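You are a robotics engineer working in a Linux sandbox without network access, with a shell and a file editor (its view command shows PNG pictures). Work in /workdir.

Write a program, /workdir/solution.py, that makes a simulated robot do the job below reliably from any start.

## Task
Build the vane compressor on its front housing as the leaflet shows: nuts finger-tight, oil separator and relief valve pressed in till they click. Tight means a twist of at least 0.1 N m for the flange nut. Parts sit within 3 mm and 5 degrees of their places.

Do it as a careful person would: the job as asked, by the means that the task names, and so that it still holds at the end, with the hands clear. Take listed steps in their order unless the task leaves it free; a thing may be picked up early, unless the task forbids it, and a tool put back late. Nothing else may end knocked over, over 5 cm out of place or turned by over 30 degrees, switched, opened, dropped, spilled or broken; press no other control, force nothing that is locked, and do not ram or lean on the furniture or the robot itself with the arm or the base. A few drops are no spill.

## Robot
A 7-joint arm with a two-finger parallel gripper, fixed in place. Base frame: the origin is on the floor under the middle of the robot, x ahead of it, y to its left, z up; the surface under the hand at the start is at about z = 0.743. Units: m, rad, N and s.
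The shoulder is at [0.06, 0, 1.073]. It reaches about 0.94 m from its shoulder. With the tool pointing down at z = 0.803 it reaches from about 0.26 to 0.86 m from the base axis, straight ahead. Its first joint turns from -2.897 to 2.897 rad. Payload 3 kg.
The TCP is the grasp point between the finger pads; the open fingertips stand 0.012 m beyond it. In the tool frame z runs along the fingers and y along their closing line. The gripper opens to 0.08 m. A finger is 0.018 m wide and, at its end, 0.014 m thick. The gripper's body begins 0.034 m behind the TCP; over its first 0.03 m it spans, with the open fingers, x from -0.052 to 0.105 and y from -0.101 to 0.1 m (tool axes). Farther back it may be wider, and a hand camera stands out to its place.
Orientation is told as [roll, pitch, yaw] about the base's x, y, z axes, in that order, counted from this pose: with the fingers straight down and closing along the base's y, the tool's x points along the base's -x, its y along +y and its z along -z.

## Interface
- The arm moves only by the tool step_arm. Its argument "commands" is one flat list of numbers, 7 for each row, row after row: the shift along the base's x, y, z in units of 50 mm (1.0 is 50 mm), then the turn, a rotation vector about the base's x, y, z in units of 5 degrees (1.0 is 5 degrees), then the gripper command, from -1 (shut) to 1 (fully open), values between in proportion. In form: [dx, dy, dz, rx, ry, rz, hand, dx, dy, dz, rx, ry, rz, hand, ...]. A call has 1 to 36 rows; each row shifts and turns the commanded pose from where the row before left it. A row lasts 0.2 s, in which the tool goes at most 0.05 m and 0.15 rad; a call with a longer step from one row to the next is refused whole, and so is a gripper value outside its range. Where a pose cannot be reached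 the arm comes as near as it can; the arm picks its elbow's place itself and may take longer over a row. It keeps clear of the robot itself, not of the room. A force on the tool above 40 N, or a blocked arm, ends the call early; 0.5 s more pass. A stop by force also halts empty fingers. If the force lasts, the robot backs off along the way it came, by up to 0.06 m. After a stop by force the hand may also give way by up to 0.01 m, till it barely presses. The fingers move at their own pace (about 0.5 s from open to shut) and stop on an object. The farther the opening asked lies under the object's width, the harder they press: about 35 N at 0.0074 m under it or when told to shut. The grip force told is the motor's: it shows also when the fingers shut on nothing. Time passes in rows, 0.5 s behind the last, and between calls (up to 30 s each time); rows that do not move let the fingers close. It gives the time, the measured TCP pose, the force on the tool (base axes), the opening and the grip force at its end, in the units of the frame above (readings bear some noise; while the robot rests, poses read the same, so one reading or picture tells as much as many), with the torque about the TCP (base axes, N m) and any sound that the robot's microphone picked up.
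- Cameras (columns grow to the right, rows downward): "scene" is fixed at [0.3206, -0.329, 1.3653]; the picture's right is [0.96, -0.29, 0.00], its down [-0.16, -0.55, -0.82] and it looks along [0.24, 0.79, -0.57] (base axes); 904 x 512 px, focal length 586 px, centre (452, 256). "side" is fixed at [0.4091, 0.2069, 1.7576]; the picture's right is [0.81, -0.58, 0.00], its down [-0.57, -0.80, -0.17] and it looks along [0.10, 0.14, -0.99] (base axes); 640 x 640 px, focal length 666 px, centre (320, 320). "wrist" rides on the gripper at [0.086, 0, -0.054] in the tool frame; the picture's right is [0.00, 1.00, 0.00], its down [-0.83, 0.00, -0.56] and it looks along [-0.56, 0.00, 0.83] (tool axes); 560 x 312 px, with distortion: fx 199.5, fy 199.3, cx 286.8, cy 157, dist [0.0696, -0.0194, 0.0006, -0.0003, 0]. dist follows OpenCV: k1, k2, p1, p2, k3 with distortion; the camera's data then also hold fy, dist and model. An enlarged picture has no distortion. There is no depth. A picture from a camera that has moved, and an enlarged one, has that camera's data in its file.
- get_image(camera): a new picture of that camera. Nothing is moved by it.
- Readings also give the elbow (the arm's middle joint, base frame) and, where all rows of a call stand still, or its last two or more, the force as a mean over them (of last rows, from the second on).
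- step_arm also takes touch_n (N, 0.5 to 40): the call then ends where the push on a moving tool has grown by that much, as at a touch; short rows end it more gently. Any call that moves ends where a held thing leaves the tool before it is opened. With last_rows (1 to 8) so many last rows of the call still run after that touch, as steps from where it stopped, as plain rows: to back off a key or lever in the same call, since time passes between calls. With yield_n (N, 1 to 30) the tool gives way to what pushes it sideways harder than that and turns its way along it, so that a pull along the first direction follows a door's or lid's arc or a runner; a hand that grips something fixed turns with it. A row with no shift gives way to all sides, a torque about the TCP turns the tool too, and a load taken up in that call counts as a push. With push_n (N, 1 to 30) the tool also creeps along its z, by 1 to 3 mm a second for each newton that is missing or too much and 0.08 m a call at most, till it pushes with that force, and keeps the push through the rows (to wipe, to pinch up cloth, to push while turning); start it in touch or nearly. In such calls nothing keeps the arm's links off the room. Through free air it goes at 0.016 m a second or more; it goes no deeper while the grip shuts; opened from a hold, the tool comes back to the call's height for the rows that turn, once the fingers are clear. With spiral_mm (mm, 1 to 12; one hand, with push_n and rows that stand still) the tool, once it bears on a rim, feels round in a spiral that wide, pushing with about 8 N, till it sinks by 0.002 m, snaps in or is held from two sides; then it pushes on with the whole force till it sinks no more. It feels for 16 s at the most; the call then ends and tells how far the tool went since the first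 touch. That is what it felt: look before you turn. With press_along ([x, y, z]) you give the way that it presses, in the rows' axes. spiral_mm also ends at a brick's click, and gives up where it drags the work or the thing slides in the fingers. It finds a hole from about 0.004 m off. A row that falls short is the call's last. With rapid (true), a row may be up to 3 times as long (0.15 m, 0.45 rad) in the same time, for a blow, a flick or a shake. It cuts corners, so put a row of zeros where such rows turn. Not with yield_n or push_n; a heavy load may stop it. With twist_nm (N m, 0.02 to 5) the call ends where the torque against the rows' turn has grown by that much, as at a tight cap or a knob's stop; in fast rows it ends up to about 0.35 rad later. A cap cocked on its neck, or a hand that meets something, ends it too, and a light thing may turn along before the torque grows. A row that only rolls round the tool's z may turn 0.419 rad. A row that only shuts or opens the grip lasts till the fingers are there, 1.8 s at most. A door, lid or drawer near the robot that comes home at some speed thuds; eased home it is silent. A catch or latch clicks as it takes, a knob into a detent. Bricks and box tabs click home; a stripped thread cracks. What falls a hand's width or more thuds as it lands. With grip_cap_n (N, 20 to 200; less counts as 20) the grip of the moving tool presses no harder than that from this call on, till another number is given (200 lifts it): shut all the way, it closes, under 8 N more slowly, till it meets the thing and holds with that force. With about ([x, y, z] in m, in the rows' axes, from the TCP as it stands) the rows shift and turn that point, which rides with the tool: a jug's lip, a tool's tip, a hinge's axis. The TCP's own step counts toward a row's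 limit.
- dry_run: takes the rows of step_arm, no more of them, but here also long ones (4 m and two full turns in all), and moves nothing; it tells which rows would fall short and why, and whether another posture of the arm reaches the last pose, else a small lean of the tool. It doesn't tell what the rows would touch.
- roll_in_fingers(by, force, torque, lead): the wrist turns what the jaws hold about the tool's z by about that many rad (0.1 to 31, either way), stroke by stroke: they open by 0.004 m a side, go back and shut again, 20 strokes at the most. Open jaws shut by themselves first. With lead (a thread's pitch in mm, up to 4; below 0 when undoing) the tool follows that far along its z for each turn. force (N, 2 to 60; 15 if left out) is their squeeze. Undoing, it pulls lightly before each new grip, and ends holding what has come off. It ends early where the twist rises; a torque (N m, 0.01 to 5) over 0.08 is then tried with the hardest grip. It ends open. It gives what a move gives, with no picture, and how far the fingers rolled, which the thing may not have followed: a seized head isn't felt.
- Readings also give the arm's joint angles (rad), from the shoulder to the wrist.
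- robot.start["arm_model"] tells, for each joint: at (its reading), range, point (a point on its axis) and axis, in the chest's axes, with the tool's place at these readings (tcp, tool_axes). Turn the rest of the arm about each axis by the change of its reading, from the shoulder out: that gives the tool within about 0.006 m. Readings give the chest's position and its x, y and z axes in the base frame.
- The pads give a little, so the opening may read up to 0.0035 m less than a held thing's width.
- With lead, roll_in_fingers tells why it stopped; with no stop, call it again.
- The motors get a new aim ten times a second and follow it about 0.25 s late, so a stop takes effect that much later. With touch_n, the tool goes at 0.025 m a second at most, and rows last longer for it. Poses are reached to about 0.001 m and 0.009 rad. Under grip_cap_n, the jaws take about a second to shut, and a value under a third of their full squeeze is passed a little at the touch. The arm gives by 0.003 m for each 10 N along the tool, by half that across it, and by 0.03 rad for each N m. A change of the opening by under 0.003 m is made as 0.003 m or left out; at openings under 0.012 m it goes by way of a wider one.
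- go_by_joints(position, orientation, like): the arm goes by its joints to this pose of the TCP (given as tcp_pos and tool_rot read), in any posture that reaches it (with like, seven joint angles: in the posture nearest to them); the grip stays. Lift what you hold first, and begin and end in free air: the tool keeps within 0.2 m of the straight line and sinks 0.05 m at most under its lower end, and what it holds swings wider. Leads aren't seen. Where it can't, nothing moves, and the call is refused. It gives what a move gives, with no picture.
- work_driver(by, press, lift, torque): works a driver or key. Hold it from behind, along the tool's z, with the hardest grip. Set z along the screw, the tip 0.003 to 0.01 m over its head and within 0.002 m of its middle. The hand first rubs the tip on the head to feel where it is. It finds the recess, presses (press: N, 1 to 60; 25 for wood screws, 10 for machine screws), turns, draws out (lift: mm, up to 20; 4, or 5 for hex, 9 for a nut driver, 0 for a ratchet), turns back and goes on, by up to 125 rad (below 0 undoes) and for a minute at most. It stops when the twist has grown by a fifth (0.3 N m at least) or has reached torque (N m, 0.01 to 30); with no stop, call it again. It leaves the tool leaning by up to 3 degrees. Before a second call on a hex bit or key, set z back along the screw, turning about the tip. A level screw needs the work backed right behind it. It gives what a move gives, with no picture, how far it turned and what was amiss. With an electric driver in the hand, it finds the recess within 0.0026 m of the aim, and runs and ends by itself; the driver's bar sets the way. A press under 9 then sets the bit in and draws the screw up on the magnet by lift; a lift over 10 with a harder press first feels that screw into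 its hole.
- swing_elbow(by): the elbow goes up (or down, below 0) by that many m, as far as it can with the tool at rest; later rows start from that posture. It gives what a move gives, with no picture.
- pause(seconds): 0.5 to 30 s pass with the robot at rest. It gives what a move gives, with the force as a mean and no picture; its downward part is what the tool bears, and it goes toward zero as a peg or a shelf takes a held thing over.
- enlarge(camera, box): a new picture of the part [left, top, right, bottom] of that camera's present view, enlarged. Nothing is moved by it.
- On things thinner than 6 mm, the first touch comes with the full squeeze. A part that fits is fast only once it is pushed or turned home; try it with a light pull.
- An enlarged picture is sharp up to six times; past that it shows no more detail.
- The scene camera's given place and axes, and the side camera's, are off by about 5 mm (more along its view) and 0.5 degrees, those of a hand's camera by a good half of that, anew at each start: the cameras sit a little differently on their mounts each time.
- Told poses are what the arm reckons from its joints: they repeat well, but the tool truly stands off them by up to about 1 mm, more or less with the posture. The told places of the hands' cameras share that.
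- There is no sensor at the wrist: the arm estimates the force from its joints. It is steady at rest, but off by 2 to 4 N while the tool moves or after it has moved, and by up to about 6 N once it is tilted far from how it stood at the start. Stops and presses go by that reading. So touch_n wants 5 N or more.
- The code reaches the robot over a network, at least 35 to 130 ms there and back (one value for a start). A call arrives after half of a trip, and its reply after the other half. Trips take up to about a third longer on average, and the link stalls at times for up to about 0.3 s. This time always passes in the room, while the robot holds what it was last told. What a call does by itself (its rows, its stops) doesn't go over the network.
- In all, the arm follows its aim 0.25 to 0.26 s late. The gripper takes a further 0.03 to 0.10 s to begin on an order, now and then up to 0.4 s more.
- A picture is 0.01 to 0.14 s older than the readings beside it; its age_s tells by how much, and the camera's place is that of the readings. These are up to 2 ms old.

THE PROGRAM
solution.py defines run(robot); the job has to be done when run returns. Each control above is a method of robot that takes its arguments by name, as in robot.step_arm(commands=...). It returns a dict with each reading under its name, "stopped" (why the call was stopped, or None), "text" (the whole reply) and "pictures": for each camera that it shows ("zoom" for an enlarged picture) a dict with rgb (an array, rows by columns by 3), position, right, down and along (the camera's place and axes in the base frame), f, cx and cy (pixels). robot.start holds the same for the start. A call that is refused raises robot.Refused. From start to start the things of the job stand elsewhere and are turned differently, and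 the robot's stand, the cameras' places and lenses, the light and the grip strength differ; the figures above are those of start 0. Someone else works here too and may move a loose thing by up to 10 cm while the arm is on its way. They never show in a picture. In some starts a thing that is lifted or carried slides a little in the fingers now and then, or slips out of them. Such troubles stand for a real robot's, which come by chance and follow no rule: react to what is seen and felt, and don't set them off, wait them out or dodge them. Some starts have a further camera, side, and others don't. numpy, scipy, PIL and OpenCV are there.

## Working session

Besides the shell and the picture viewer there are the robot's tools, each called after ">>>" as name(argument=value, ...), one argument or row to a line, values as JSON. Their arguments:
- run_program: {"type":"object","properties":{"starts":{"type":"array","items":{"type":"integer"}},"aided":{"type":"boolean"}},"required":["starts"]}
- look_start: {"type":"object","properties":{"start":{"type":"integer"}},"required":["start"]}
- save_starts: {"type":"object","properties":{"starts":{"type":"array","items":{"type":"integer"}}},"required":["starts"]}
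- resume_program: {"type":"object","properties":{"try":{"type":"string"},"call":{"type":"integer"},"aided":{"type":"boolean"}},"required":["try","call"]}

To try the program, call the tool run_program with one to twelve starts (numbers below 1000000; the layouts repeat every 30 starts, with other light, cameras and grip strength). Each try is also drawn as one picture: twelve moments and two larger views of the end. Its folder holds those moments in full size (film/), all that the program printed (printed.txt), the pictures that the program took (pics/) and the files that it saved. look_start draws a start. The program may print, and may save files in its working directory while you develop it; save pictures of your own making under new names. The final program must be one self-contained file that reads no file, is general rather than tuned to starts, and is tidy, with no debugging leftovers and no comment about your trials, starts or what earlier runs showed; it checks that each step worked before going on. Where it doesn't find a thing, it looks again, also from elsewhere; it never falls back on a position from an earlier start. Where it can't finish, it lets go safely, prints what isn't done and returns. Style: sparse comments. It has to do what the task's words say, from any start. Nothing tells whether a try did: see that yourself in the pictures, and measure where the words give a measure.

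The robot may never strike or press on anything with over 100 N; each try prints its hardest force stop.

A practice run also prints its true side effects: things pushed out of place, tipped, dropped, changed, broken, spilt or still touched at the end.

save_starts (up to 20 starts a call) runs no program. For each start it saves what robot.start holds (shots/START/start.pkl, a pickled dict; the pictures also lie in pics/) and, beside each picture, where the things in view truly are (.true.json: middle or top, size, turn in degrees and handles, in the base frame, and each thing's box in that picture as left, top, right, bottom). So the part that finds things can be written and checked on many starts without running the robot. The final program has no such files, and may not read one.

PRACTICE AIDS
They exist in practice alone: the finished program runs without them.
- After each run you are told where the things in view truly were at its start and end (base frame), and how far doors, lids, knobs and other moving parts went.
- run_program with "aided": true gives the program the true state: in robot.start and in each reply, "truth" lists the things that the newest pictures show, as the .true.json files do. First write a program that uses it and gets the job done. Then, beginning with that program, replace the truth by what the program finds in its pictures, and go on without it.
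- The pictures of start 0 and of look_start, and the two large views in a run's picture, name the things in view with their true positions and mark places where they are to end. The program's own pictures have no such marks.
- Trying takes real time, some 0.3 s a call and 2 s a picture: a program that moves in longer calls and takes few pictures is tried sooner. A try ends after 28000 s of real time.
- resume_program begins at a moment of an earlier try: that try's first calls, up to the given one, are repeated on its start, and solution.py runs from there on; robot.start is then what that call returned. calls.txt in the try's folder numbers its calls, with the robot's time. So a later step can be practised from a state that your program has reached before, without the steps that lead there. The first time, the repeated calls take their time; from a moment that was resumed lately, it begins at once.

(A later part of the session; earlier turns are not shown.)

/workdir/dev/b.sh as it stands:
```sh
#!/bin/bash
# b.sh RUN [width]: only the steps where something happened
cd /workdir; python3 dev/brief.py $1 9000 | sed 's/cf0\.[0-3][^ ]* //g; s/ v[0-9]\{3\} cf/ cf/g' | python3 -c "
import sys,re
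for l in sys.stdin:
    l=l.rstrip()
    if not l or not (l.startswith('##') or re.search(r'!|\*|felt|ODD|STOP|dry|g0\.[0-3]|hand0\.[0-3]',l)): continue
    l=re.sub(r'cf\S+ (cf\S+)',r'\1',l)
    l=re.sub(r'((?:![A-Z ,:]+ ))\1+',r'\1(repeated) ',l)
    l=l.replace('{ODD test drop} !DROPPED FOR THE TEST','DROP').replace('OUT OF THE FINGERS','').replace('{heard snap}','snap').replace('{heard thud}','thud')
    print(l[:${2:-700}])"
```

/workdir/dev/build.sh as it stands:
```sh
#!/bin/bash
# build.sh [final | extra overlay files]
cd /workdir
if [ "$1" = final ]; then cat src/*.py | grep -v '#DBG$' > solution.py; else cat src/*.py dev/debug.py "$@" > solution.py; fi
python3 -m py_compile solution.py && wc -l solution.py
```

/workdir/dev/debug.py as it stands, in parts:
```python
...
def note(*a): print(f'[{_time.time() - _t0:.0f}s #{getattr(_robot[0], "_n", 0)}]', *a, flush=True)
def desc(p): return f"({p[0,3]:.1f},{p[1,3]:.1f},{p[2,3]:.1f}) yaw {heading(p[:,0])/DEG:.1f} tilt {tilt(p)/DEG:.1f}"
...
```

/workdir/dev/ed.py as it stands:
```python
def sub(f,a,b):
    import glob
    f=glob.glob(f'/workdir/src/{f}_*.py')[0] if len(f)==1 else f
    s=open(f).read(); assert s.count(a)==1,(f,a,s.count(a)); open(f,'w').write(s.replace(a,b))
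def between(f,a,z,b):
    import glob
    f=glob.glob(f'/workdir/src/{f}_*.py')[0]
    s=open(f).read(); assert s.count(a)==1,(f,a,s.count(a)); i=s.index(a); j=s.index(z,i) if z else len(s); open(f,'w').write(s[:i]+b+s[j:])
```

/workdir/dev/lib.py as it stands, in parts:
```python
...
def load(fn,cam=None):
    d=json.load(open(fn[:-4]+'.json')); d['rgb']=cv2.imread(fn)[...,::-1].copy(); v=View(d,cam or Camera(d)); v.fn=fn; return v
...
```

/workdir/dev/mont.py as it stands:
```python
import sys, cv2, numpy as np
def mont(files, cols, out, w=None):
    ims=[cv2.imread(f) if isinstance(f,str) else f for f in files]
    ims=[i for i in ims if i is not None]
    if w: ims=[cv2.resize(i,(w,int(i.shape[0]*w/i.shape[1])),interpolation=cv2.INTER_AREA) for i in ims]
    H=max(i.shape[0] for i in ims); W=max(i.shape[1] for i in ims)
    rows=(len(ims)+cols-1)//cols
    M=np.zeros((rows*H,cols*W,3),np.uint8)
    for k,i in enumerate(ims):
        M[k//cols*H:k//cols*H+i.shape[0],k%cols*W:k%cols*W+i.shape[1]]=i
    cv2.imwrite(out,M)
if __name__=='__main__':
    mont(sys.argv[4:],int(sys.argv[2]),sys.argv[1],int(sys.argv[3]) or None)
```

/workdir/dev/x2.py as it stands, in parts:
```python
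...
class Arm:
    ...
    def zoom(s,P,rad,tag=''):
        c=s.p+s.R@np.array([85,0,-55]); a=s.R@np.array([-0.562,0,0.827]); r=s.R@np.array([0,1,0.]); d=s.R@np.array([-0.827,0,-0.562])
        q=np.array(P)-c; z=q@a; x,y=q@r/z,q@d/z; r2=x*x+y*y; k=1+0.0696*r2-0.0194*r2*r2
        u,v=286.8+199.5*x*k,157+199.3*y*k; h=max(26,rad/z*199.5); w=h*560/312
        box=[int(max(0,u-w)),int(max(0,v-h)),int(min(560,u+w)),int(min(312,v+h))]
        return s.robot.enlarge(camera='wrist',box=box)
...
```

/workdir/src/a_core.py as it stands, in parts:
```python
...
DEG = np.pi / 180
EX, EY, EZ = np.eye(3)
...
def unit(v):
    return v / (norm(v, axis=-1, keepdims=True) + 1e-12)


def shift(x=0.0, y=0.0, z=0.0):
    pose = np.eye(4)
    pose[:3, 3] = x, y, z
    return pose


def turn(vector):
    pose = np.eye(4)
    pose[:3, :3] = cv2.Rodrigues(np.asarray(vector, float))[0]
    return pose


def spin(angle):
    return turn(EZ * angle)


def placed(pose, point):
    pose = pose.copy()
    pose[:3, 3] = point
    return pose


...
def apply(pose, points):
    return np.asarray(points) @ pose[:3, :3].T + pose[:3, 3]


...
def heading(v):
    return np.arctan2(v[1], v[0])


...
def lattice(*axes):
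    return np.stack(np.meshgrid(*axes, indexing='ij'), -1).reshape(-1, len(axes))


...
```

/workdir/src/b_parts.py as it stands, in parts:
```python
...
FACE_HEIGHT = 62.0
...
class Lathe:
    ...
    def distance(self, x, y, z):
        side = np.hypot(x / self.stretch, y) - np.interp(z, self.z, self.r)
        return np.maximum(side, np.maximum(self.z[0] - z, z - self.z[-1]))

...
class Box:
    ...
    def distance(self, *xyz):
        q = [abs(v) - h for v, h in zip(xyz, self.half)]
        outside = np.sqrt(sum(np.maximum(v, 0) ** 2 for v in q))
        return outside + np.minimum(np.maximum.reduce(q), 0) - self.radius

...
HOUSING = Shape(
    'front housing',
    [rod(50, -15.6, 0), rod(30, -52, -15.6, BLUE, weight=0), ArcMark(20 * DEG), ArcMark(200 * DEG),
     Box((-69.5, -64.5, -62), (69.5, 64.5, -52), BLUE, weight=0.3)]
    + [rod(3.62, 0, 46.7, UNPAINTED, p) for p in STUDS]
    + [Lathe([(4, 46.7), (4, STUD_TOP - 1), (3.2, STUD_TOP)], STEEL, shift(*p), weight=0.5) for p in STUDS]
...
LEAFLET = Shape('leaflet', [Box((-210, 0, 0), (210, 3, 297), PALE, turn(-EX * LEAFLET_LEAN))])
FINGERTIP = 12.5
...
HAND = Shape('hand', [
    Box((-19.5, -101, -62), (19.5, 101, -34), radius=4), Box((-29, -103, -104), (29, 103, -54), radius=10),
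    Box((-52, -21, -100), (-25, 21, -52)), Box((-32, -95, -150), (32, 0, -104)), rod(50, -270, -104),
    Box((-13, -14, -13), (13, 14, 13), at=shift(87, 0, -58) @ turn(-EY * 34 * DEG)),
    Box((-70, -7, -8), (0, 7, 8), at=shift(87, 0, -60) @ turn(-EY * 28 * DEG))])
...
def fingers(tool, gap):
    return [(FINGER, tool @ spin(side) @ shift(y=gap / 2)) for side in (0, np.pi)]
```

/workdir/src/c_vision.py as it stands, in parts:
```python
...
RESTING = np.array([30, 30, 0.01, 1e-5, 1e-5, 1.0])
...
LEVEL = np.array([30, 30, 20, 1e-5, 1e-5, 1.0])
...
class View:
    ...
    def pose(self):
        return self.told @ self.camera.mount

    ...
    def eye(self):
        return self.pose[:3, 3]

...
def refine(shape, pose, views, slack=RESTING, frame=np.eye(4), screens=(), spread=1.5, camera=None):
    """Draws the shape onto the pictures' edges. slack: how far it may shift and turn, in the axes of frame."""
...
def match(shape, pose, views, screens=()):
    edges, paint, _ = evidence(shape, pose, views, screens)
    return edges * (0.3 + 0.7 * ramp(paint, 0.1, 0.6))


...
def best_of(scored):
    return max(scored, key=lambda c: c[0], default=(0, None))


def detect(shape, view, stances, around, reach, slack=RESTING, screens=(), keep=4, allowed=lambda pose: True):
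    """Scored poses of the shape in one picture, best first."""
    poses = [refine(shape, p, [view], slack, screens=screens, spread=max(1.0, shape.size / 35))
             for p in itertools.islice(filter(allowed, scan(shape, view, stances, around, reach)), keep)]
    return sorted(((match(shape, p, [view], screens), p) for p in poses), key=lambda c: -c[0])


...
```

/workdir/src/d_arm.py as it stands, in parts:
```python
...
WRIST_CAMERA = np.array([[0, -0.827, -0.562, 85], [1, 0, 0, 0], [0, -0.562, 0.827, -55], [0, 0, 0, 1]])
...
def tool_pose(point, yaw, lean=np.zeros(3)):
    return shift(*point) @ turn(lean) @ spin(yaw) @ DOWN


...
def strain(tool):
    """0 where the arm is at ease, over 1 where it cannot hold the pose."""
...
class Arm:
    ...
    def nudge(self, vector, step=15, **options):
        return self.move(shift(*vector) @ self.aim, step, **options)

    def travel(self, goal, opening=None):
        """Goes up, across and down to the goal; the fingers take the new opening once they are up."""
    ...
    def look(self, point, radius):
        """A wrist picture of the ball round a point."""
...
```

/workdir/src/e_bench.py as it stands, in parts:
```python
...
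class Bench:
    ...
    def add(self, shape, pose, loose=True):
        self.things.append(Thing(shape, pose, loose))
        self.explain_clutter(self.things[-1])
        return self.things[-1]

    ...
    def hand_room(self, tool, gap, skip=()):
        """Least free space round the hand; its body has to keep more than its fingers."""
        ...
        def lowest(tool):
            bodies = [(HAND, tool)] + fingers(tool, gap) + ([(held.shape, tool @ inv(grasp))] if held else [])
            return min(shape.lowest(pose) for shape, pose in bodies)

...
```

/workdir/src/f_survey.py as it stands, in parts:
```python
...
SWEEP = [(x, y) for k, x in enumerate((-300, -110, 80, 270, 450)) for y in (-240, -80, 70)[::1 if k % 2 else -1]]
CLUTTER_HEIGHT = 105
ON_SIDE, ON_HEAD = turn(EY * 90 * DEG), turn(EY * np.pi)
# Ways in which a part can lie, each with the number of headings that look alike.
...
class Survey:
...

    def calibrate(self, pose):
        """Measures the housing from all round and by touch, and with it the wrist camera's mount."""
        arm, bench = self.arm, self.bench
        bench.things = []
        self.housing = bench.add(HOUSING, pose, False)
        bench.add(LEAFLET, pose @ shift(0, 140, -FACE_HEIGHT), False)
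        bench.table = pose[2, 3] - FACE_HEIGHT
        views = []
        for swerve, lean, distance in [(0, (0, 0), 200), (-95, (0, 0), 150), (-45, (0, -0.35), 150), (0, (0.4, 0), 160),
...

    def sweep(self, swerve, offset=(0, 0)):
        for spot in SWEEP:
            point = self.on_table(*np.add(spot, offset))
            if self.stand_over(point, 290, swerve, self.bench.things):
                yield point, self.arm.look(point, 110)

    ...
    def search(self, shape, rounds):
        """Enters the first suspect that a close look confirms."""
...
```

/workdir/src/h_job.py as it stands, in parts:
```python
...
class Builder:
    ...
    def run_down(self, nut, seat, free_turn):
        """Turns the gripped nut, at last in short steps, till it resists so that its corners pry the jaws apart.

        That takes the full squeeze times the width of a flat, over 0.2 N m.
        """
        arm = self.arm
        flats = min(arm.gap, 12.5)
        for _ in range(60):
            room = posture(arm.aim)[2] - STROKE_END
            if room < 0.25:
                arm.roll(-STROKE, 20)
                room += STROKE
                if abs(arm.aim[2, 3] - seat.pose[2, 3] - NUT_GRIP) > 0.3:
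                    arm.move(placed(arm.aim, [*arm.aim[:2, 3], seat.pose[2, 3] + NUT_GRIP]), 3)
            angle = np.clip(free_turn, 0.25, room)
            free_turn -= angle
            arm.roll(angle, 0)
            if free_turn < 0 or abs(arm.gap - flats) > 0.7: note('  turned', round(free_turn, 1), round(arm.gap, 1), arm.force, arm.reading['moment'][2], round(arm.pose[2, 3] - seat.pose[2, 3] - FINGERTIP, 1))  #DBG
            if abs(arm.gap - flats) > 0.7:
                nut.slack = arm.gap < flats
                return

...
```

```bash
cd /workdir/dev && ls ../runs/031_start36/pics | head -24 | tr '\n' ' '; grep -h "touched" ../runs/02[5-9]_*/printed.txt ../runs/03*/printed.txt | sed 's/.*tilt 0.0 //' | python3 -c "
import sys,re,numpy as np
R=[[np.array(x.split(),float) for x in re.findall(r'\[(.*?)\]',l)] for l in sys.stdin]
np.set_printoptions(precision=2,suppress=True,linewidth=200)
T=np.array([r[0] for r in R]); W=np.array([r[1] for r in R]); print(); print(T.mean(0),T.std(0),abs(T).max(0),W.mean(0),W.std(0)); print(np.array([r[2].min() for r in R]))"
cat > t36.py <<'E'
from lib import *
import re
rng=np.random.default_rng(int(sys.argv[1]))
def locate(pose,view,reach,turns=(0,)):
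    stances=[shift(z=pose[2,3]+z)@spin(heading(pose[:3,0])+a) for z,a in lattice(np.arange(-15,16,5),turns)]
    return best_of(detect(HOUSING,view,stances,pose[:3,3],reach,LEVEL))
def new(pose,views,cam):
    found=[(v,*locate(pose,v,30)) for v in views]
    found=[(v,p) for v,s,p in found if s>0.4]
    A=np.vstack([np.c_[-v.pose[:3,:3],np.eye(3)] for v,p in found]+[0.1*np.eye(3,6)])
    b=np.concatenate([p[:3,3] for v,p in found]+[np.zeros(3)])
    x=np.linalg.lstsq(A,b,rcond=None)[0]
    cam.mount=cam.mount@shift(*x[:3]); pose=placed(pose,x[3:])
    for spread in (3,1.5,1): pose=refine(HOUSING,pose,views,LEVEL,spread=spread,camera=cam)
    return pose,len(found)
def old(pose,views,cam):
    for spread in (4,2,1): pose=refine(HOUSING,pose,views,LEVEL,spread=spread,camera=cam)
    return pose,0
for run in sys.argv[2:]:
  for d in sorted(glob.glob(f'/workdir/runs/{run}*')):
    t=open(d+'/printed.txt').read(); m=re.search(r'#(\d+)\] calibrated \((.*?),(.*?),(.*?)\) yaw (\S+)',t)
    fs=[f for f in sorted(glob.glob(d+'/pics/*zoom.png'),key=lambda f:int(os.path.basename(f).split('_')[0]))][:len(re.search(r'calibrated.*\[(.*?)\]\n',t)[1].split())]
    P=shift(*map(float,m.groups()[1:4]))@spin(float(m[5])*DEG); out=[]
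    cam=load(fs[0]).camera; views=[load(f,cam) for f in fs]
    for k in range(3):
        M=shift(*rng.normal(0,4,3)*(k>0))@turn(rng.normal(0,.005,3)*(k>0)); o=[]
        for fn in (old,new):
            cam.mount=M; t0=time.time(); p,n=fn(locate(P,views[0],45,(-.05,0,.05))[1],views,cam)
            o.append(f'{min(match(HOUSING,p,[v]) for v in views):.2f}/{p[2,3]-P[2,3]:.1f}')
        out.append('>'.join(o)+f' n{n}')
    print(d[14:],len(views),' | '.join(out),f'{time.time()-t0:.0f}s',cam.mount[:3,3].round(1),flush=True)
E
(PYTHONPATH=.:$PYTHONPATH timeout 570 python3 t36.py 0 031 027 > /tmp/o1 2>&1 &  PYTHONPATH=.:$PYTHONPATH timeout 570 python3 t36.py 1 030 029 > /tmp/o2 2>&1; wait; cat /tmp/o1 /tmp/o2)
```

```text
000_scene.json 000_scene.png 000_side.json 000_side.png 000_wrist.json 000_wrist.png 003_zoom.json 003_zoom.png 007_zoom.json 007_zoom.png 010_zoom.json 010_zoom.png 014_zoom.json 014_zoom.png 017_zoom.json 017_zoom.png 021_zoom.json 021_zoom.png 023_zoom.json 023_zoom.png 026_zoom.json 026_zoom.png 028_zoom.json 028_zoom.png 
[ 0.83 -2.31 -0.04] [1.5  1.51 3.06] [3.48 5.62 7.75] [-0.09  0.01  0.04] [0.26 0.29 0.31]
[0.65 0.67 0.68 0.73 0.7  0.59 0.67 0.67 0.72 0.57 0.66 0.7  0.74 0.59 0.67 0.74 0.68 0.66 0.72 0.65 0.6  0.67 0.71 0.18 0.63 0.66]
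031_start35 8 0.71/0.0>0.71/0.0 n7 | 0.71/0.0>0.71/0.0 n7 | 0.06/1.9>0.71/0.0 n8 1s [ 3.5 -2.6  0.6]
031_start36 8 0.17/0.0>0.64/-5.1 n7 | 0.64/-5.1>0.64/-5.1 n8 | 0.13/-2.4>0.64/-5.1 n8 1s [ 2.7 -3.4 -5.2]
031_start37 8 0.62/-0.0>0.62/-0.0 n8 | 0.12/2.1>0.62/-0.0 n8 | 0.09/5.6>0.62/-0.0 n8 1s [ 1.2 -5.6  3.2]
031_start38 8 0.64/-0.0>0.64/-0.0 n8 | 0.64/-0.0>0.64/-0.0 n8 | 0.10/2.4>0.64/-0.0 n8 1s [ 0.4 -1.7  1. ]
027_start10 8 0.67/0.0>0.67/0.0 n8 | 0.12/1.9>0.67/0.0 n8 | 0.15/1.6>0.67/0.0 n8 1s [-0.9 -2.3 -1.4]
027_start13 8 0.71/-0.0>0.71/-0.0 n8 | 0.71/-0.0>0.71/-0.0 n8 | 0.71/-0.0>0.71/-0.0 n8 1s [ 2.5 -2.8  2.1]
027_start14 8 0.75/-0.0>0.75/-0.0 n8 | 0.75/-0.0>0.75/-0.0 n8 | 0.21/4.3>0.75/-0.0 n8 1s [ 1.2 -1.8 -1.2]
027_start8 8 0.63/-0.0>0.63/-0.0 n8 | 0.11/2.0>0.63/-0.0 n8 | 0.07/3.3>0.63/-0.0 n8 1s [-0.  -2.8 -2.7]
030_start31 8 0.71/0.0>0.71/0.0 n8 | 0.72/0.1>0.71/0.0 n8 | 0.71/0.0>0.71/0.0 n8 1s [ 1.2 -5.   2.8]
030_start32 8 0.67/0.0>0.67/0.0 n8 | 0.06/-1.8>0.67/0.0 n8 | 0.12/-1.2>0.67/0.0 n8 1s [ 1.5 -3.2 -2.4]
030_start33 8 0.60/0.0>0.60/0.0 n8 | 0.60/0.0>0.60/0.0 n8 | 0.09/4.6>0.60/0.0 n7 1s [-0.5 -4.  -3.4]
030_start34 8 0.68/0.0>0.68/0.0 n8 | 0.68/0.0>0.68/0.0 n8 | 0.68/0.0>0.68/0.0 n8 1s [ 1.7 -2.2  5.2]
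029_start10 8 0.67/0.0>0.67/0.0 n8 | 0.67/0.0>0.67/0.0 n8 | 0.16/0.1>0.67/0.0 n8 1s [-0.8 -2.4 -1.3]
029_start14 8 0.74/-0.0>0.74/-0.0 n8 | 0.74/-0.0>0.74/-0.0 n8 | 0.15/3.0>0.74/-0.0 n8 1s [ 1.2 -1.9 -1.2]
029_start7 8 0.71/-0.0>0.71/-0.0 n8 | 0.71/-0.0>0.71/-0.0 n8 | 0.06/-6.2>0.71/-0.0 n8 1s [ 2.6 -1.4  3.2]
029_start9 8 0.66/-0.0>0.66/0.0 n8 | 0.66/-0.0>0.66/-0.0 n8 | 0.09/-3.9>0.66/-0.0 n8 1s [ 2.2 -3.2  7.6]
```

```bash
cd /workdir/dev && PYTHONPATH=. python3 - <<'E'
from ed import *
between('f','    def calibrate(self, pose):','    def sweep(','''    def look_at_housing(self, swerve, lean, distance):
        """A picture of the housing from one side; None if the arm cannot get there."""
        arm, bench, pose = self.arm, self.bench, self.housing.pose
        target = apply(WRIST_CAMERA, distance * unit(np.array([0, -0.1, 1])))
        middle = apply(pose, 20 * EZ)
        for outward in (0, 0.1, 0.2, 0.3, 0.45):
            tool = tool_pose(middle, heading(pose[:3, 1]) + swerve * DEG, pose[:3, :2] @ np.add(lean, [outward, 0]))
            tool = tool @ shift(*-target)
            while min(s.lowest(p) for s, p in fingers(tool, 80) + [(HAND, tool)]) < bench.table + 135:
                tool = tool @ shift(*-5 * unit(target - WRIST_CAMERA[:3, 3]))
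            if strain(tool) < 0.9 and bench.hand_room(tool, 80) > 9:
                with suppress(Setback):
                    arm.travel(tool, 80)
                    return arm.look(middle, 70)
        return None

    def find_housing(self, view, turns=(0,)):
        pose = self.housing.pose
        stances = [placed(pose, EZ * (pose[2, 3] + z)) @ spin(a) for z, a in lattice(np.arange(-15, 16, 5), turns)]
        score, seen = best_of(detect(HOUSING, view, stances, pose[:3, 3], 45, LEVEL))
        return seen if score > 0.4 else None

    def enter_housing(self, pose, views=(), slack=LEVEL):
        """Enters the housing, fitted to the views together with the camera's mount."""
        for spread in (3, 1.5, 1, 0.6) if views else ():
            pose = refine(HOUSING, pose, views, slack, spread=spread, camera=self.arm.camera)
        self.housing.pose, self.bench.table = pose, pose[2, 3] - FACE_HEIGHT

    def calibrate(self, pose):
        """Measures the housing from all round and by touch, and with it the wrist camera's mount."""
        arm, bench = self.arm, self.bench
        bench.things = []
        self.housing = bench.add(HOUSING, pose, False)
        bench.add(LEAFLET, pose @ shift(0, 140, -FACE_HEIGHT), False)
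        self.enter_housing(pose)
        views = [self.look_at_housing(0, (0, 0), 200)]
        pose = views[0] and self.find_housing(views[0], np.add.outer([0, np.pi], [-0.05, 0, 0.05]).ravel())
        if pose is None:
            return False
        self.enter_housing(pose)
        views += filter(None, itertools.starmap(self.look_at_housing, ROUND_TRIP))
        sightings = [(view, seen) for view in views if (seen := self.find_housing(view)) is not None]
        # Each sighting is off by the same shift in the camera's own axes.
        rows = np.vstack([0.1 * np.eye(3, 6)] + [np.c_[-view.pose[:3, :3], np.eye(3)] for view, _ in sightings])
        offsets = np.concatenate([np.zeros(3)] + [(seen - pose)[:3, 3] for _, seen in sightings])
        shifts = np.linalg.lstsq(rows, offsets, rcond=None)[0]
        arm.camera.mount = arm.camera.mount @ shift(*shifts[:3])
        self.enter_housing(shift(*shifts[3:]) @ pose, views)
        pose = self.housing.pose
        note('calibrated', desc(pose), arm.camera.mount[:3, 3], between(np.eye(4), arm.camera.mount) * 100, np.array([match(HOUSING, pose, [v]) for v in views]))  #DBG
        if match(HOUSING, pose, views) < 0.45:
            return False
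        arm.travel(tool_pose(apply(pose, (FINGERTIP + 30) * EZ), heading(pose[:3, 1])), 0)
        views.append(arm.look(apply(pose, 10 * EZ), 60))
        arm.nudge(-24 * EZ)
        if not arm.nudge(-18 * EZ, 1.2, touch_n=6):
            return False
        self.enter_housing(placed(pose, [*pose[:2, 3], arm.pose[2, 3] - FINGERTIP]), views, RESTING)
        note('touched', desc(self.housing.pose), arm.camera.mount[:3, 3], between(np.eye(4), arm.camera.mount) * 100, np.array([match(HOUSING, self.housing.pose, [v]) for v in views]))  #DBG
        return abs(self.housing.pose[2, 3] - pose[2, 3]) < 2

''')
sub('f',"CLUTTER_HEIGHT = 105\n","""# Sides from which the housing is measured: swerve, lean and distance.
ROUND_TRIP = [(-95, (0, 0), 150), (-45, (0, -0.35), 150), (0, (0.4, 0), 160), (45, (0, 0.35), 150),
              (175, (0, 0), 150), (100, (0, 0), 150), (20, (0, 0), 320)]
CLUTTER_HEIGHT = 105
""")
sub('h',"flats = min(arm.gap, 12.5)","flats = np.clip(arm.gap, 11.5, 12.5)")
E
cd ..; grep -h "gripped" runs/03*/printed.txt | awk '$4>11 && $4<13.2 {print $4}' | sort -n | uniq -c | tr '\n' ' '; dev/build.sh
```

```text
      7 11.8       1 12.0       8 12.2       4 12.3      20 12.5       2 12.6       5 12.8       3 12.9       4 13.0 2168 solution.py
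```

>>> run_program(
  starts=[36,39,40,41],
)

```text
start 36: the program ran to its end; ended at 1386 s after 775 calls; force stops 0; side effects: none; picture: runs/032_start36/film.png
truly, at the start (base frame, m): needle bearing middle [0.505, 0.083, 0.742], turned -80.0 degrees; needle bearing middle [0.781, -0.015, 0.742], turned -75.0 degrees; oval cylinder middle [0.511, 0.186, 0.754], turned -13.0 degrees; slotted rotor middle [0.403, -0.055, 0.786], turned 126.0 degrees; vane middle [0.526, -0.154, 0.759], turned -19.0 degrees; vane middle [0.517, -0.178, 0.759], turned -19.0 degrees; vane middle [0.509, -0.203, 0.759], turned -19.0 degrees; vane middle [0.5, -0.227, 0.759], turned -19.0 degrees; vane middle [0.492, -0.252, 0.759], turned -19.0 degrees; valve sleeve middle [0.705, -0.269, 0.754], turned 148.0 degrees; valve sleeve middle [0.617, -0.105, 0.754], turned 134.0 degrees; end plate middle [0.684, 0.106, 0.747], turned -103.0 degrees; flange nut middle [0.494, -0.033, 0.743], turned -86.0 degrees; flange nut middle [0.592, 0.08, 0.743], turned 28.0 degrees; flange nut middle [0.56, 0.005, 0.743], turned -82.0 degrees; flange nut middle [0.564, -0.106, 0.743], turned -134.0 degrees
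truly, at the end (base frame, m): needle bearing middle [0.505, 0.083, 0.742], turned -80.0 degrees; needle bearing middle [0.659, -0.034, 0.788], turned -50.0 degrees; oval cylinder middle [0.658, -0.034, 0.816], turned -103.0 degrees; slotted rotor middle [0.658, -0.034, 0.81], turned -175.0 degrees; vane middle [0.663, -0.051, 0.816], turned -103.0 degrees; vane middle [0.676, -0.035, 0.816], turned -30.0 degrees; vane middle [0.643, -0.043, 0.816], turned -174.0 degrees; vane middle [0.466, 0.241, 0.742], turned 114.0 degrees; vane middle [0.645, -0.022, 0.816], turned 114.0 degrees; valve sleeve middle [0.705, -0.269, 0.754], turned 148.0 degrees; valve sleeve middle [0.617, -0.105, 0.754], turned 134.0 degrees; end plate middle [0.684, 0.106, 0.747], turned -103.0 degrees; flange nut middle [0.494, -0.033, 0.743], turned -86.0 degrees; flange nut middle [0.592, 0.08, 0.743], turned 28.0 degrees; flange nut middle [0.56, 0.005, 0.743], turned -82.0 degrees; flange nut middle [0.564, -0.106, 0.743], turned -134.0 degrees

start 39: the program ran to its end; ended at 1380 s after 791 calls; force stops 0; side effects: none; picture: runs/032_start39/film.png
truly, at the start (base frame, m): needle bearing middle [0.419, 0.677, 0.743], turned 134.0 degrees; needle bearing middle [0.558, 0.678, 0.743], turned 43.0 degrees; oval cylinder middle [0.407, 0.385, 0.755], turned 64.0 degrees; slotted rotor middle [0.597, 0.517, 0.787], turned 70.0 degrees; vane middle [0.561, 0.404, 0.759], turned 44.0 degrees; vane middle [0.579, 0.386, 0.759], turned 44.0 degrees; vane middle [0.597, 0.367, 0.759], turned 44.0 degrees; vane middle [0.615, 0.348, 0.759], turned 44.0 degrees; vane middle [0.633, 0.329, 0.759], turned 44.0 degrees; valve sleeve middle [0.612, 0.22, 0.754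], turned 145.0 degrees; valve sleeve middle [0.684, 0.565, 0.754], turned 6.0 degrees; end plate middle [0.413, 0.803, 0.748], turned 158.0 degrees; flange nut middle [0.403, 0.578, 0.744], turned -61.0 degrees; flange nut middle [0.411, 0.511, 0.744], turned -61.0 degrees; flange nut middle [0.469, 0.486, 0.744], turned -38.0 degrees; flange nut middle [0.506, 0.455, 0.744], turned 13.0 degrees
truly, at the end (base frame, m): needle bearing middle [0.525, 0.574, 0.789], turned 73.0 degrees; needle bearing middle [0.525, 0.575, 0.855], turned -9.0 degrees; oval cylinder middle [0.524, 0.574, 0.817], turned -45.0 degrees; slotted rotor middle [0.525, 0.574, 0.811], turned 102.0 degrees; vane middle [0.542, 0.569, 0.817], turned -42.0 degrees; vane middle [0.525, 0.556, 0.816], turned -113.0 degrees; vane middle [0.508, 0.568, 0.816], turned 175.0 degrees; vane middle [0.535, 0.589, 0.816], turned 30.0 degrees; vane middle [0.514, 0.588, 0.816], turned 103.0 degrees; valve sleeve middle [0.552, 0.603, 0.816], turned 111.0 degrees; valve sleeve middle [0.496, 0.546, 0.816], turned 126.0 degrees; end plate middle [0.524, 0.575, 0.85], turned -45.0 degrees; flange nut middle [0.484, 0.577, 0.86], turned 2.0 degrees; flange nut middle [0.565, 0.582, 0.86], turned -59.0 degrees; flange nut middle [0.528, 0.533, 0.86], turned -60.0 degrees; flange nut middle [0.531, 0.614, 0.86], turned 1.0 degrees

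start 40: the program ran to its end; ended at 1351 s after 772 calls; force stops 0; side effects: none; picture: runs/032_start40/film.png
truly, at the start (base frame, m): needle bearing middle [0.628, 0.024, 0.739], turned -87.0 degrees; needle bearing middle [0.808, 0.131, 0.739], turned -136.0 degrees; oval cylinder middle [0.66, 0.165, 0.752], turned 59.0 degrees; slotted rotor middle [0.344, -0.315, 0.784], turned 93.0 degrees; vane middle [0.555, -0.251, 0.756], turned -9.0 degrees; vane middle [0.551, -0.276, 0.756], turned -9.0 degrees; vane middle [0.547, -0.302, 0.756], turned -9.0 degrees; vane middle [0.542, -0.328, 0.756], turned -9.0 degrees; vane middle [0.538, -0.353, 0.756], turned -9.0 degrees; valve sleeve middle [0.548, -0.449, 0.751], turned 43.0 degrees; valve sleeve middle [0.42, -0.322, 0.751], turned 42.0 degrees; end plate middle [0.724, 0.008, 0.745], turned -112.0 degrees; flange nut middle [0.64, 0.065, 0.741], turned 164.0 degrees; flange nut middle [0.513, -0.021, 0.741], turned -115.0 degrees; flange nut middle [0.56, -0.006, 0.741], turned -116.0 degrees; flange nut middle [0.469, -0.137, 0.741], turned -111.0 degrees
truly, at the end (base frame, m): needle bearing middle [0.638, -0.121, 0.786], turned 36.0 degrees; needle bearing middle [0.638, -0.122, 0.852], turned -141.0 degrees; oval cylinder middle [0.638, -0.121, 0.814], turned -105.0 degrees; slotted rotor middle [0.638, -0.121, 0.808], turned 111.0 degrees; vane middle [0.641, -0.139, 0.813], turned -104.0 degrees; vane middle [0.622, -0.13, 0.813], turned -176.0 degrees; vane middle [0.624, -0.109, 0.813], turned 111.0 degrees; vane middle [0.656, -0.124, 0.813], turned -32.0 degrees; vane middle [0.645, -0.105, 0.813], turned 39.0 degrees; valve sleeve middle [0.599, -0.111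, 0.813], turned -138.0 degrees; valve sleeve middle [0.676, -0.132, 0.813], turned 16.0 degrees; end plate middle [0.638, -0.121, 0.847], turned -105.0 degrees; flange nut middle [0.62, -0.084, 0.857], turned 177.0 degrees; flange nut middle [0.604, -0.145, 0.857], turned 117.0 degrees; flange nut middle [0.664, -0.152, 0.857], turned -65.0 degrees; flange nut middle [0.676, -0.107, 0.857], turned -125.0 degrees

start 41: the program ran to its end; ended at 2093 s after 1016 calls; force stops 0; side effects: none; picture: runs/032_start41/film.png
truly, at the start (base frame, m): needle bearing middle [0.649, 0.583, 0.751], turned 111.0 degrees; needle bearing middle [0.497, 0.456, 0.751], turned -112.0 degrees; oval cylinder middle [0.386, 0.454, 0.763], turned -72.0 degrees; slotted rotor middle [0.712, 0.475, 0.795], turned 158.0 degrees; vane middle [0.622, 0.235, 0.767], turned 29.0 degrees; vane middle [0.635, 0.212, 0.767], turned 29.0 degrees; vane middle [0.648, 0.19, 0.767], turned 29.0 degrees; vane middle [0.66, 0.167, 0.767], turned 29.0 degrees; vane middle [0.673, 0.144, 0.767], turned 29.0 degrees; valve sleeve middle [0.603, 0.043, 0.762], turned -154.0 degrees; valve sleeve middle [0.866, 0.16, 0.762], turned -28.0 degrees; end plate middle [0.555, 0.542, 0.756], turned -56.0 degrees; flange nut middle [0.494, 0.404, 0.752], turned -57.0 degrees; flange nut middle [0.527, 0.338, 0.752], turned -28.0 degrees; flange nut middle [0.476, 0.366, 0.752], turned -143.0 degrees; flange nut middle [0.551, 0.252, 0.752], turned -29.0 degrees
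truly, at the end (base frame, m): needle bearing middle [0.633, 0.396, 0.863], turned 122.0 degrees; needle bearing middle [0.633, 0.396, 0.797], turned 156.0 degrees; oval cylinder middle [0.632, 0.396, 0.825], turned -58.0 degrees; slotted rotor middle [0.633, 0.396, 0.819], turned 159.0 degrees; vane middle [0.647, 0.408, 0.824], turned 15.0 degrees; vane middle [0.649, 0.386, 0.824], turned -57.0 degrees; vane middle [0.629, 0.378, 0.824], turned -129.0 degrees; vane middle [0.615, 0.394, 0.824], turned 159.0 degrees; vane middle [0.626, 0.413, 0.824], turned 87.0 degrees; valve sleeve middle [0.666, 0.417, 0.824], turned -175.0 degrees; valve sleeve middle [0.599, 0.375, 0.824], turned 88.0 degrees; end plate middle [0.632, 0.396, 0.858], turned -58.0 degrees; flange nut middle [0.627, 0.355, 0.868], turned 110.0 degrees; flange nut middle [0.594, 0.409, 0.868], turned -10.0 degrees; flange nut middle [0.649, 0.434, 0.868], turned 167.0 degrees; flange nut middle [0.674, 0.394, 0.868], turned -73.0 degrees
```

```bash
cd /workdir; dev/b.sh 032 600
```

```text
## 032_start36
4 vane @382s#164: plan1.25 chk0.71 v014 !THE VANE SLIPPED  v015 cf0.62(215.3,-198.5,-54.0)t90.0 plan1.23 chk0.68 v021 in15.6/15.0 pr1.0 g0.43/0.0 idx81
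5 vane @493s#215: plan1.26 chk0.75 v025 thud !THE VANE SLIPPED  cf0.67(143.3,-130.8,-42.0)t90.0 plan0.73 chk0.63 v029 in16.2/15.0 pr0.7 g0.61/0.0 idx77
6 vane @586s#255: plan4.48*Seat/lean45 chk0.83 v033 in7.8/7.0 plan0.71 chk0.76 v035 in16.3/15.0 pr0.8 g0.48/0.0 idx72
7 vane @688s#316: plan5.46*Spot chk0.65 v038 {ODD unwinding [0.337, -0.803, -0.74, 2.567, -0.534, 1.271, 0.393]} in-0.2/0.0 cf0.81(-212.7,-234.0,-54.0)t90.0 plan5.43*Spot chk0.71 v043 in0.1/0.0 v045 {ODD unwinding [-0.12, -0.7, 0.604, 2.573, 0.398, 1.208, -0.269]} cf0.82(-212.4,-234.6,-54.0)t90.0 plan5.43*Spot chk0.64 v048 in0.0/0.0 cf0.81(-212.4,-234.1,-54.0)t90.0 plan5.43*Spot chk0.76 v053 in-0.1/0.0 v055 {ODD unwinding [-1.655, 0.838, 2.349, 2.552, -0.578, 1.297, 0.581]} cf0.8(-212.5,-234.0,-54.0)t90.0 plan5.43*Spot chk0.61 v058 in0.0/0.0 cf0.8(-212.6,-234.9,-54.0)t90.0 plan5.43*Spot chk0.6
## 032_start39
0 bearing @209s#78: {drag [-45. 0.51 -0. ] 80 (-93.6,87.1,-25.8) yaw -76.8 tilt 19.7 0.72} {on top [ 1.35 -0.03 -3.65] [0.7 1.5 4.6]} {dragged [-29.75 31.97 -3.85] [ 2. -0.9 5.2] None} !THE NEEDLE BEARING LAY WHERE THE FINGERS CANNOT TAKE IT cf0.79(-94.3,97.5,-62.0)t0.0 plan2.89*Spot/lean20 chk0.61 v004 in-0.6/0.0 cf0.74(-125.1,-270.8,-62.0)t0.0 plan1.48 chk0.76 v009 in2.2/2.5 g0.6/13.6 pr0.3 g0.72/0.0
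4 vane @518s#232: plan1.26 chk0.69 v023 thud !THE VANE SLIPPED  cf0.72(223.3,-98.4,-56.9)t0.0 plan1.27 chk0.72 v027 in15.9/15.0 pr0.9 g0.63/0.0 idx74
8 sleeve @762s#351: plan0.6 chk0.75 v039 in16.1/15.0 g0.2/0.0 g0.52/0.0
10 plate @854s#399: plan2.72*Spot/lean45 chk0.88 v046 in-0.3/0.0 cf0.81(24.7,-250.2,-62.0)t0.0 plan0.51 chk0.72 v051 in26.0/26.0 g0.72/0.0
12 nut @1082s#473: plan1.54 chk0.81 v058 !THE FLANGE NUT HAS MOVED plan0.61 chk0.8 v059 in-0.2/1.5 turn-2.0/13.8 g0.6/0.0
15 nut @1511s#609: plan0.7*Spot/lean10 chk0.8 v068 hand0.65(6.6,0.3,-1.8)5.3deg in1.2/0.0 cf0.72(23.7,-256.2,-62.0)t0.0 plan0.48 chk0.83 v074 in-0.2/1.5 turn-2.0/13.4 g0.58/0.0 g0.56/0.0 turn-5.4/13.8 g0.58/0.0 g0.58/0.0 turn-5.4/13.8 g0.61/0.0 g0.56/0.0 turn-5.4/13.8 g0.59/0.0 g0.56/0.0 turn-5.2/13.1 g0.57/0.0
17 separator @1981s#753: plan0.41 chk0.74 v089 in6.3/8.0 snap g0.73/0.0 pr-0.0 g0.71/0.0 !THE COMPRESSOR IS BUILT. {END 2127s} {ODD peak MB 528 cpu 163}
## 032_start40
4 vane @373s#161: plan1.26 chk0.72 v014 thud !THE VANE SLIPPED  cf0.44(205.8,-29.2,-42.0)t90.0 plan1.22 chk0.78 v018 in15.5/15.0 pr1.0 g0.63/0.0 idx72
7 vane @551s#251: plan6.27*Spot chk0.47 v027 !THE FINGERS MET SOMETHING ABOVE THE VANE plan6.17*Spot chk0.48 v028 in0.0/0.0 cf0.71(-206.9,-194.7,-60.0)t90.0 plan4.03*Seat/lean45 chk0.89 v033 thud !THE VANE SLIPPED  cf0.76(-179.6,-183.1,-60.0)t90.0 plan4.01*Seat/lean45 chk0.92 v037 in7.6/7.0 plan0.72 chk0.82 v039 in16.1/15.0 pr0.7 g0.53/0.0 idx71
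9 sleeve @759s#376: plan1.28/lean10 chk0.74 v045 in15.9/15.0 g0.28/2.8 pr1.3 g0.63/0.0
12 nut @1008s#452: plan0.54 chk0.82 v057 !THE FLANGE NUT SLIPPED  v058 cf0.69(-26.7,-237.0,-53.4)t93.4 plan0.59 chk0.81 v064 in-0.3/1.5 turn-2.0/13.1 g0.54/0.0
15 nut @1466s#602: plan2.97*Spot/lean38 chk0.59 v073 in0.2/0.0 {ODD unwinding [-0.073, -0.606, 0.213, 2.611, 0.138, 1.134, -0.105]} cf0.75(-152.4,-172.9,-62.0)t0.0 plan0.48 chk0.81 v078 in-0.3/1.5 turn-2.0/13.1 g0.57/0.0 g0.56/0.0 turn-5.2/12.9 g0.58/0.0 g0.52/0.0 turn-5.2/13.1 g0.63/0.0 g0.55/0.0 turn-5.2/13.1 g0.59/0.0 g0.58/0.0 turn-5.2/13.1 g0.55/0.0
17 separator @1896s#741: plan0.21 chk0.77 v093 in6.5/8.0 g0.68/0.0 snap pr-0.1 g0.72/0.0 !THE COMPRESSOR IS BUILT. {END 2005s} {ODD peak MB 597 cpu 176}
## 032_start41
0 bearing @194s#76: plan1.51*Spot/lean20 chk0.79 v001 thud !THE NEEDLE BEARING SLIPPED  cf0.67(-140.1,116.3,-50.0)t89.9 {drag [-23.92 7.27 -0. ] 80 (-185.6,86.2,-23.1) yaw 128.1 tilt 19.7 0.03} {on top [ 0.36 0.84 -1.35] [-0.4 -1.7 3.8]} {dragged [-5.74 24.44 -1.85] [ 3. -1.8 4.1] None} !THE NEEDLE BEARING LAY WHERE THE FINGERS CANNOT TAKE IT cf0.67(-163.9,125.6,-50.0)t89.5 plan6.42*Spot/lean20 chk0.72 v008 in-0.2/0.0 cf0.65(157.8,-250.7,-50.0)t89.7 plan1.32 chk0.81 v013 {ODD unwinding [0.012, -0.744, 0.721, 2.522, 0.49, 1.264, -0.323]} in1.2/2.5 g0.67/12.4 pr0.2 g0.73/0.0
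5 vane @612s#278: plan1.26 chk0.75 v031 in15.4/15.0 pr0.6 g0.38/0.0 idx73
6 vane @664s#305: plan1.26 chk0.69 v034 in16.2/15.0 pr0.6 g0.38/0.0 idx73
8 sleeve @770s#357: plan0.41 chk0.79 v040 in15.6/15.0 g0.36/0.0
12 nut @1049s#450: plan0.49 chk0.01 v053 !THE FLANGE NUT IS NO LONGER WHERE IT WAS cf0.76(-36.7,-94.8,-62.0)t0.0 plan0.49 chk0.82 v057 in-0.2/1.5 turn-2.0/13.7 g0.61/0.0
14 nut @1343s#548: plan0.52 chk0.78 v063 in-1.7/1.5 thud !THE FLANGE NUT SLIPPED  g0.11/0.0 g0.2/0.0 g0.15/0.0 !THE FLANGE NUT IS NOT ON ITS SEAT cf0.68(11.0,138.4,-53.4)t93.5 plan0.85*Spot/lean10 chk0.83 v071 in0.1/0.0 cf0.75(-49.3,-230.6,-62.0)t0.0 plan0.49 chk0.83 v076 in-0.3/1.5 turn-2.0/13.7 g0.62/0.0
15 nut @1633s#648: {drag [ 46.11 -49.3 -0. ] 80 (56.7,139.2,-25.7) yaw -101.2 tilt 15.3 0.95} {on top [ 0.94 1.98 -3.36] [-1.7 -1. 2.5]} {dragged [-16.56 -63.32 -6.16] [ 0.6 -1.8 0.6] None} !THE FLANGE NUT LAY WHERE THE FINGERS CANNOT TAKE IT cf0.59(24.4,121.4,-53.4)t93.4 {drag [-59.55 -31.78 -0. ] 80 (-23.0,125.6,-32.1) yaw -81.8 tilt 9.2 0.94} {on top [-0.62 0.81 -2.41] [-1.3 -2.9 3. ]} {dragged [-59.12 34.61 -5.61] [-0.1 -0.9 -1. ] None} !THE FLANGE NUT LAY WHERE THE FINGERS CANNOT TAKE IT cf0.67(11.6,112.2,-53.4)t93.6 {drag [ 84.89 -52.86 -0. ] 0 (4.3,125.5,-29.4) yaw -122.2 tilt 12.6 0.91
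17 separator @2730s#973: plan0.21 chk0.74 v135 !THE OIL SEPARATOR SLIPPED  cf0.75(232.6,13.6,-52.0)t0.0 plan0.24 chk0.78 v139 in4.7/4.0 g0.74/0.0 snap pr0.0 g0.8/0.0 !THE COMPRESSOR IS BUILT. {END 2868s} {ODD peak MB 647 cpu 480}
```

```bash
cd /workdir && awk '/===== flange nut 14/,0' runs/032_start41/printed.txt | cut -c1-170 | head -16; sed -n 556,566p runs/032_start41/calls.txt | tr '\n' ' '; echo; awk '/===== flange nut 15/,/===== relief/' runs/032_start41/printed.txt | grep "drag\|on top\|confirm fl\|plan\|^the" | cut -c1-150 | sed 's/^\[[^]]*\] *//' | grep -v "lay where" | head -60; grep -h "led in .* of 1.5\|led in .* of -1.5" runs/02[5-9]*/printed.txt runs/03*/printed.txt | awk '{print $5}' | sort -n | uniq -c | tr -s ' \n' ' '
```

```text
[1343s #548] ===== flange nut 14 973.0
[1343s #548] plan 0.52 Seat True part (-80.6,-113.9,-62.0) yaw 61.5 tilt 0.0 grasp (0.0,0.0,19.5) yaw 0.0 tilt 0.0 27.5 lean 0 strain 0
[1347s #550]   recheck 0.78 [0.37 0.48 0.  ] -0.2
        < v063_recheck
[1349s #553]   settled 0 [-0.53  0.23  0.02] [ 0.08  0.31 -0.22]
[1351s #554]   gripped 12.5 31.1 [-1.5 -3.1 -0.1]
[1361s #557]   in hand 0.71 [0.   0.15 0.17]
[1361s #557]   drift end plate [0.73 0.95 0.38] [-0.64 -0.5  -0.  ] -0.3 yaw 62
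        < v064_hover
[1367s #560]   settled 2 [ 0.49 -0.14  0.27] [ 0.08 -0.49 -0.06]
[1370s #561]   led in -1.7 of 1.5 True [-0.1 -0.9  0.8] [ 0.06 -0.72]
[1384s #563] heard thud
the flange nut slipped out of the fingers
[1391s #569]   drift end plate [0.77 0.97 0.34] [-0.7  -0.59 -0.  ] -0.4 yaw 32
[1392s #569]   gauge [0.11 0.85 0.97] (1.4,-0.4,-0.0) yaw 46.0 tilt 0.0
[1392s #569]      raised [(6.6, 0.13), (13.2, 0.15), (13.5, 0.15), (14.5, 0.14), (14.7, 0.14)]
556 987.4 s enlarge 557 989.1 s step_arm 558 990.1 s step_arm 559 991.1 s step_arm 560 993.0 s step_arm 561 995.1 s step_arm 562 998.7 s step_arm 563 999.9 s step_arm 564 1003.3 s step_arm 565 1003.5 s dry_run 566 1004.9 s step_arm 
drag [ 46.11 -49.3   -0.  ] 80 (56.7,139.2,-25.7) yaw -101.2 tilt 15.3 0.95
on top [ 0.94  1.98 -3.36] [-1.7 -1.   2.5]
dragged [-16.56 -63.32  -6.16] [ 0.6 -1.8  0.6] None
confirm flange nut [0.56] (24.2,121.4,-53.4) yaw -152.8 tilt 93.4
confirm flange nut [0.59] (24.4,121.4,-53.4) yaw -150.5 tilt 93.4
drag [-59.55 -31.78  -0.  ] 80 (-23.0,125.6,-32.1) yaw -81.8 tilt 9.2 0.94
on top [-0.62  0.81 -2.41] [-1.3 -2.9  3. ]
dragged [-59.12  34.61  -5.61] [-0.1 -0.9 -1. ] None
confirm flange nut [0.52] (10.4,111.8,-53.4) yaw -171.1 tilt 93.5
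confirm flange nut [0.67] (11.6,112.2,-53.4) yaw -166.1 tilt 93.6
drag [ 84.89 -52.86  -0.  ] 0 (4.3,125.5,-29.4) yaw -122.2 tilt 12.6 0.91
on top [-0.07  1.1  -1.7 ] [-2.3 -0.4  3.8]
dragged [ -0.37 -98.7   -3.2 ] [0.  0.4 2.2] None
confirm flange nut [0.61] (29.8,108.7,-53.4) yaw 177.5 tilt 93.4
confirm flange nut [0.61] (29.9,108.9,-53.4) yaw 177.3 tilt 93.2
drag [ 59.42 -37.    -0.  ] 80 (76.9,109.2,-24.8) yaw -101.4 tilt 10.3 0.73
on top [ 1.12  1.3  -3.28] [-0.8 -1.6  7.4]
dragged [  0.42 -69.1   -6.18] [-0.6 -1.  -0.4] None
confirm flange nut [0.03] (221.8,228.3,-53.5) yaw 45.2 tilt 90.6
confirm flange nut [0.64] (41.9,96.3,-53.4) yaw 169.1 tilt 93.6
confirm flange nut [0.67] (41.8,96.4,-53.4) yaw 168.8 tilt 93.6
drag [ 43.05 -13.09   0.  ] 80 (91.0,96.6,-24.9) yaw -101.3 tilt 12.6 0.18
on top [-0.68  0.18 -3.56] [-1.5 -2.6  5.1]
dragged [ 10.92 -42.72  -6.86] [-1.3 -1.6  0.3] None
confirm flange nut [0.11] (214.2,219.3,-53.4) yaw 7.4 tilt 93.3
confirm flange nut [0.64] (52.8,91.6,-53.4) yaw 167.6 tilt 93.4
confirm flange nut [0.63] (52.9,92.0,-53.4) yaw 167.7 tilt 93.4
drag [ 17.08 -18.26  -0.  ] 80 (101.4,92.0,-24.6) yaw -101.4 tilt 10.3 0.35
on top [ 0.8  -0.12 -2.76] [-0.3 -1.4  4. ]
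dragged [ -6.2  -24.02  -4.56] [ 0.5 -0.9 -0.4] None
confirm flange nut [0.1] (214.1,219.8,-53.4) yaw 12.0 tilt 93.1
confirm flange nut [0.71] (60.0,76.0,-53.4) yaw 171.4 tilt 93.6
confirm flange nut [0.72] (60.0,76.1,-53.4) yaw 172.0 tilt 93.7
drag [24.35  5.66  0.  ] 80 (108.8,76.1,-24.6) yaw 78.6 tilt 10.3 0
on top [ 1.23 -0.14 -3.89] [-2.4 -2.7  4.9]
dragged [ 18.83 -17.94  -6.69] [-1.5 -0.9  0.8] None
confirm flange nut [0.08] (209.5,238.1,-52.4) yaw 91.8 tilt 98.0
confirm flange nut [0.5] (72.5,81.9,-53.4) yaw 171.6 tilt 93.2
confirm flange nut [0.55] (72.9,82.5,-53.4) yaw 173.5 tilt 93.8
drag [ 17.08 -18.26  -0.  ] 0 (72.7,98.3,-28.9) yaw -171.2 tilt 13.9 0.12
on top [ 1.03 -1.31 -3.58] [-0.8 -2.8  5.8]
dragged [ -4.57 -23.71  -3.88] [ 3.5 -0.5  2.6] None
confirm flange nut [0.69] (80.8,74.6,-53.4) yaw 164.0 tilt 93.4
confirm flange nut [0.71] (80.7,74.8,-53.4) yaw 164.3 tilt 93.5
drag [ 11.77 -22.06  -0.  ] 0 (87.2,77.1,-32.5) yaw -151.9 tilt 0.0 0.47
on top [ 0.91 -0.01 -1.28] [-1.9 -1.1  4.1]
dragged [-10.59 -21.51  -1.48] [ 0.6 -1.5  5. ] None
confirm flange nut [0.69] (83.7,60.7,-53.4) yaw 163.1 tilt 93.7
confirm flange nut [0.7] (83.6,60.9,-53.4) yaw 163.1 tilt 93.7
plan 7.8 Spot False part (83.6,60.9,-53.4) yaw 163.1 tilt 93.7 grasp (6.7,0.0,15.8) yaw 0.0 tilt 90.0 18.0 lean 4 strain 0.78
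confirm flange nut [0.66] (33.8,-231.7,-53.4) yaw 90.0 tilt 93.5
confirm flange nut [0.61] (33.7,-231.6,-53.4) yaw -77.3 tilt 93.4
plan 2.77 Spot False part (33.7,-231.6,-53.4) yaw -77.3 tilt 93.4 grasp (-9.5,0.0,15.9) yaw 0.0 tilt 55.0 27.5 lean 38 strain 0
confirm flange nut [0.78] (29.7,-230.2,-62.0) yaw 35.2 tilt 0.0
confirm flange nut [0.79] (29.7,-230.1,-62.0) yaw 35.2 tilt 0.0
plan 0.49 Seat True part (29.7,-230.1,-62.0) yaw 35.2 tilt 0.0 grasp (0.0,0.0,19.5) yaw 0.0 tilt 0.0 27.5 lean 0 strain 0
 1 -2.0 1 -1.7 1 -1.6 1 -1.5 2 -1.2 1 -1.1 1 -1.0 1 -0.9 2 -0.7 3 -0.6 9 -0.5 10 -0.4 10 -0.3 15 -0.2 1 -0.1 1 -0.0 1 0.0 1 0.2 1 0.5 
```

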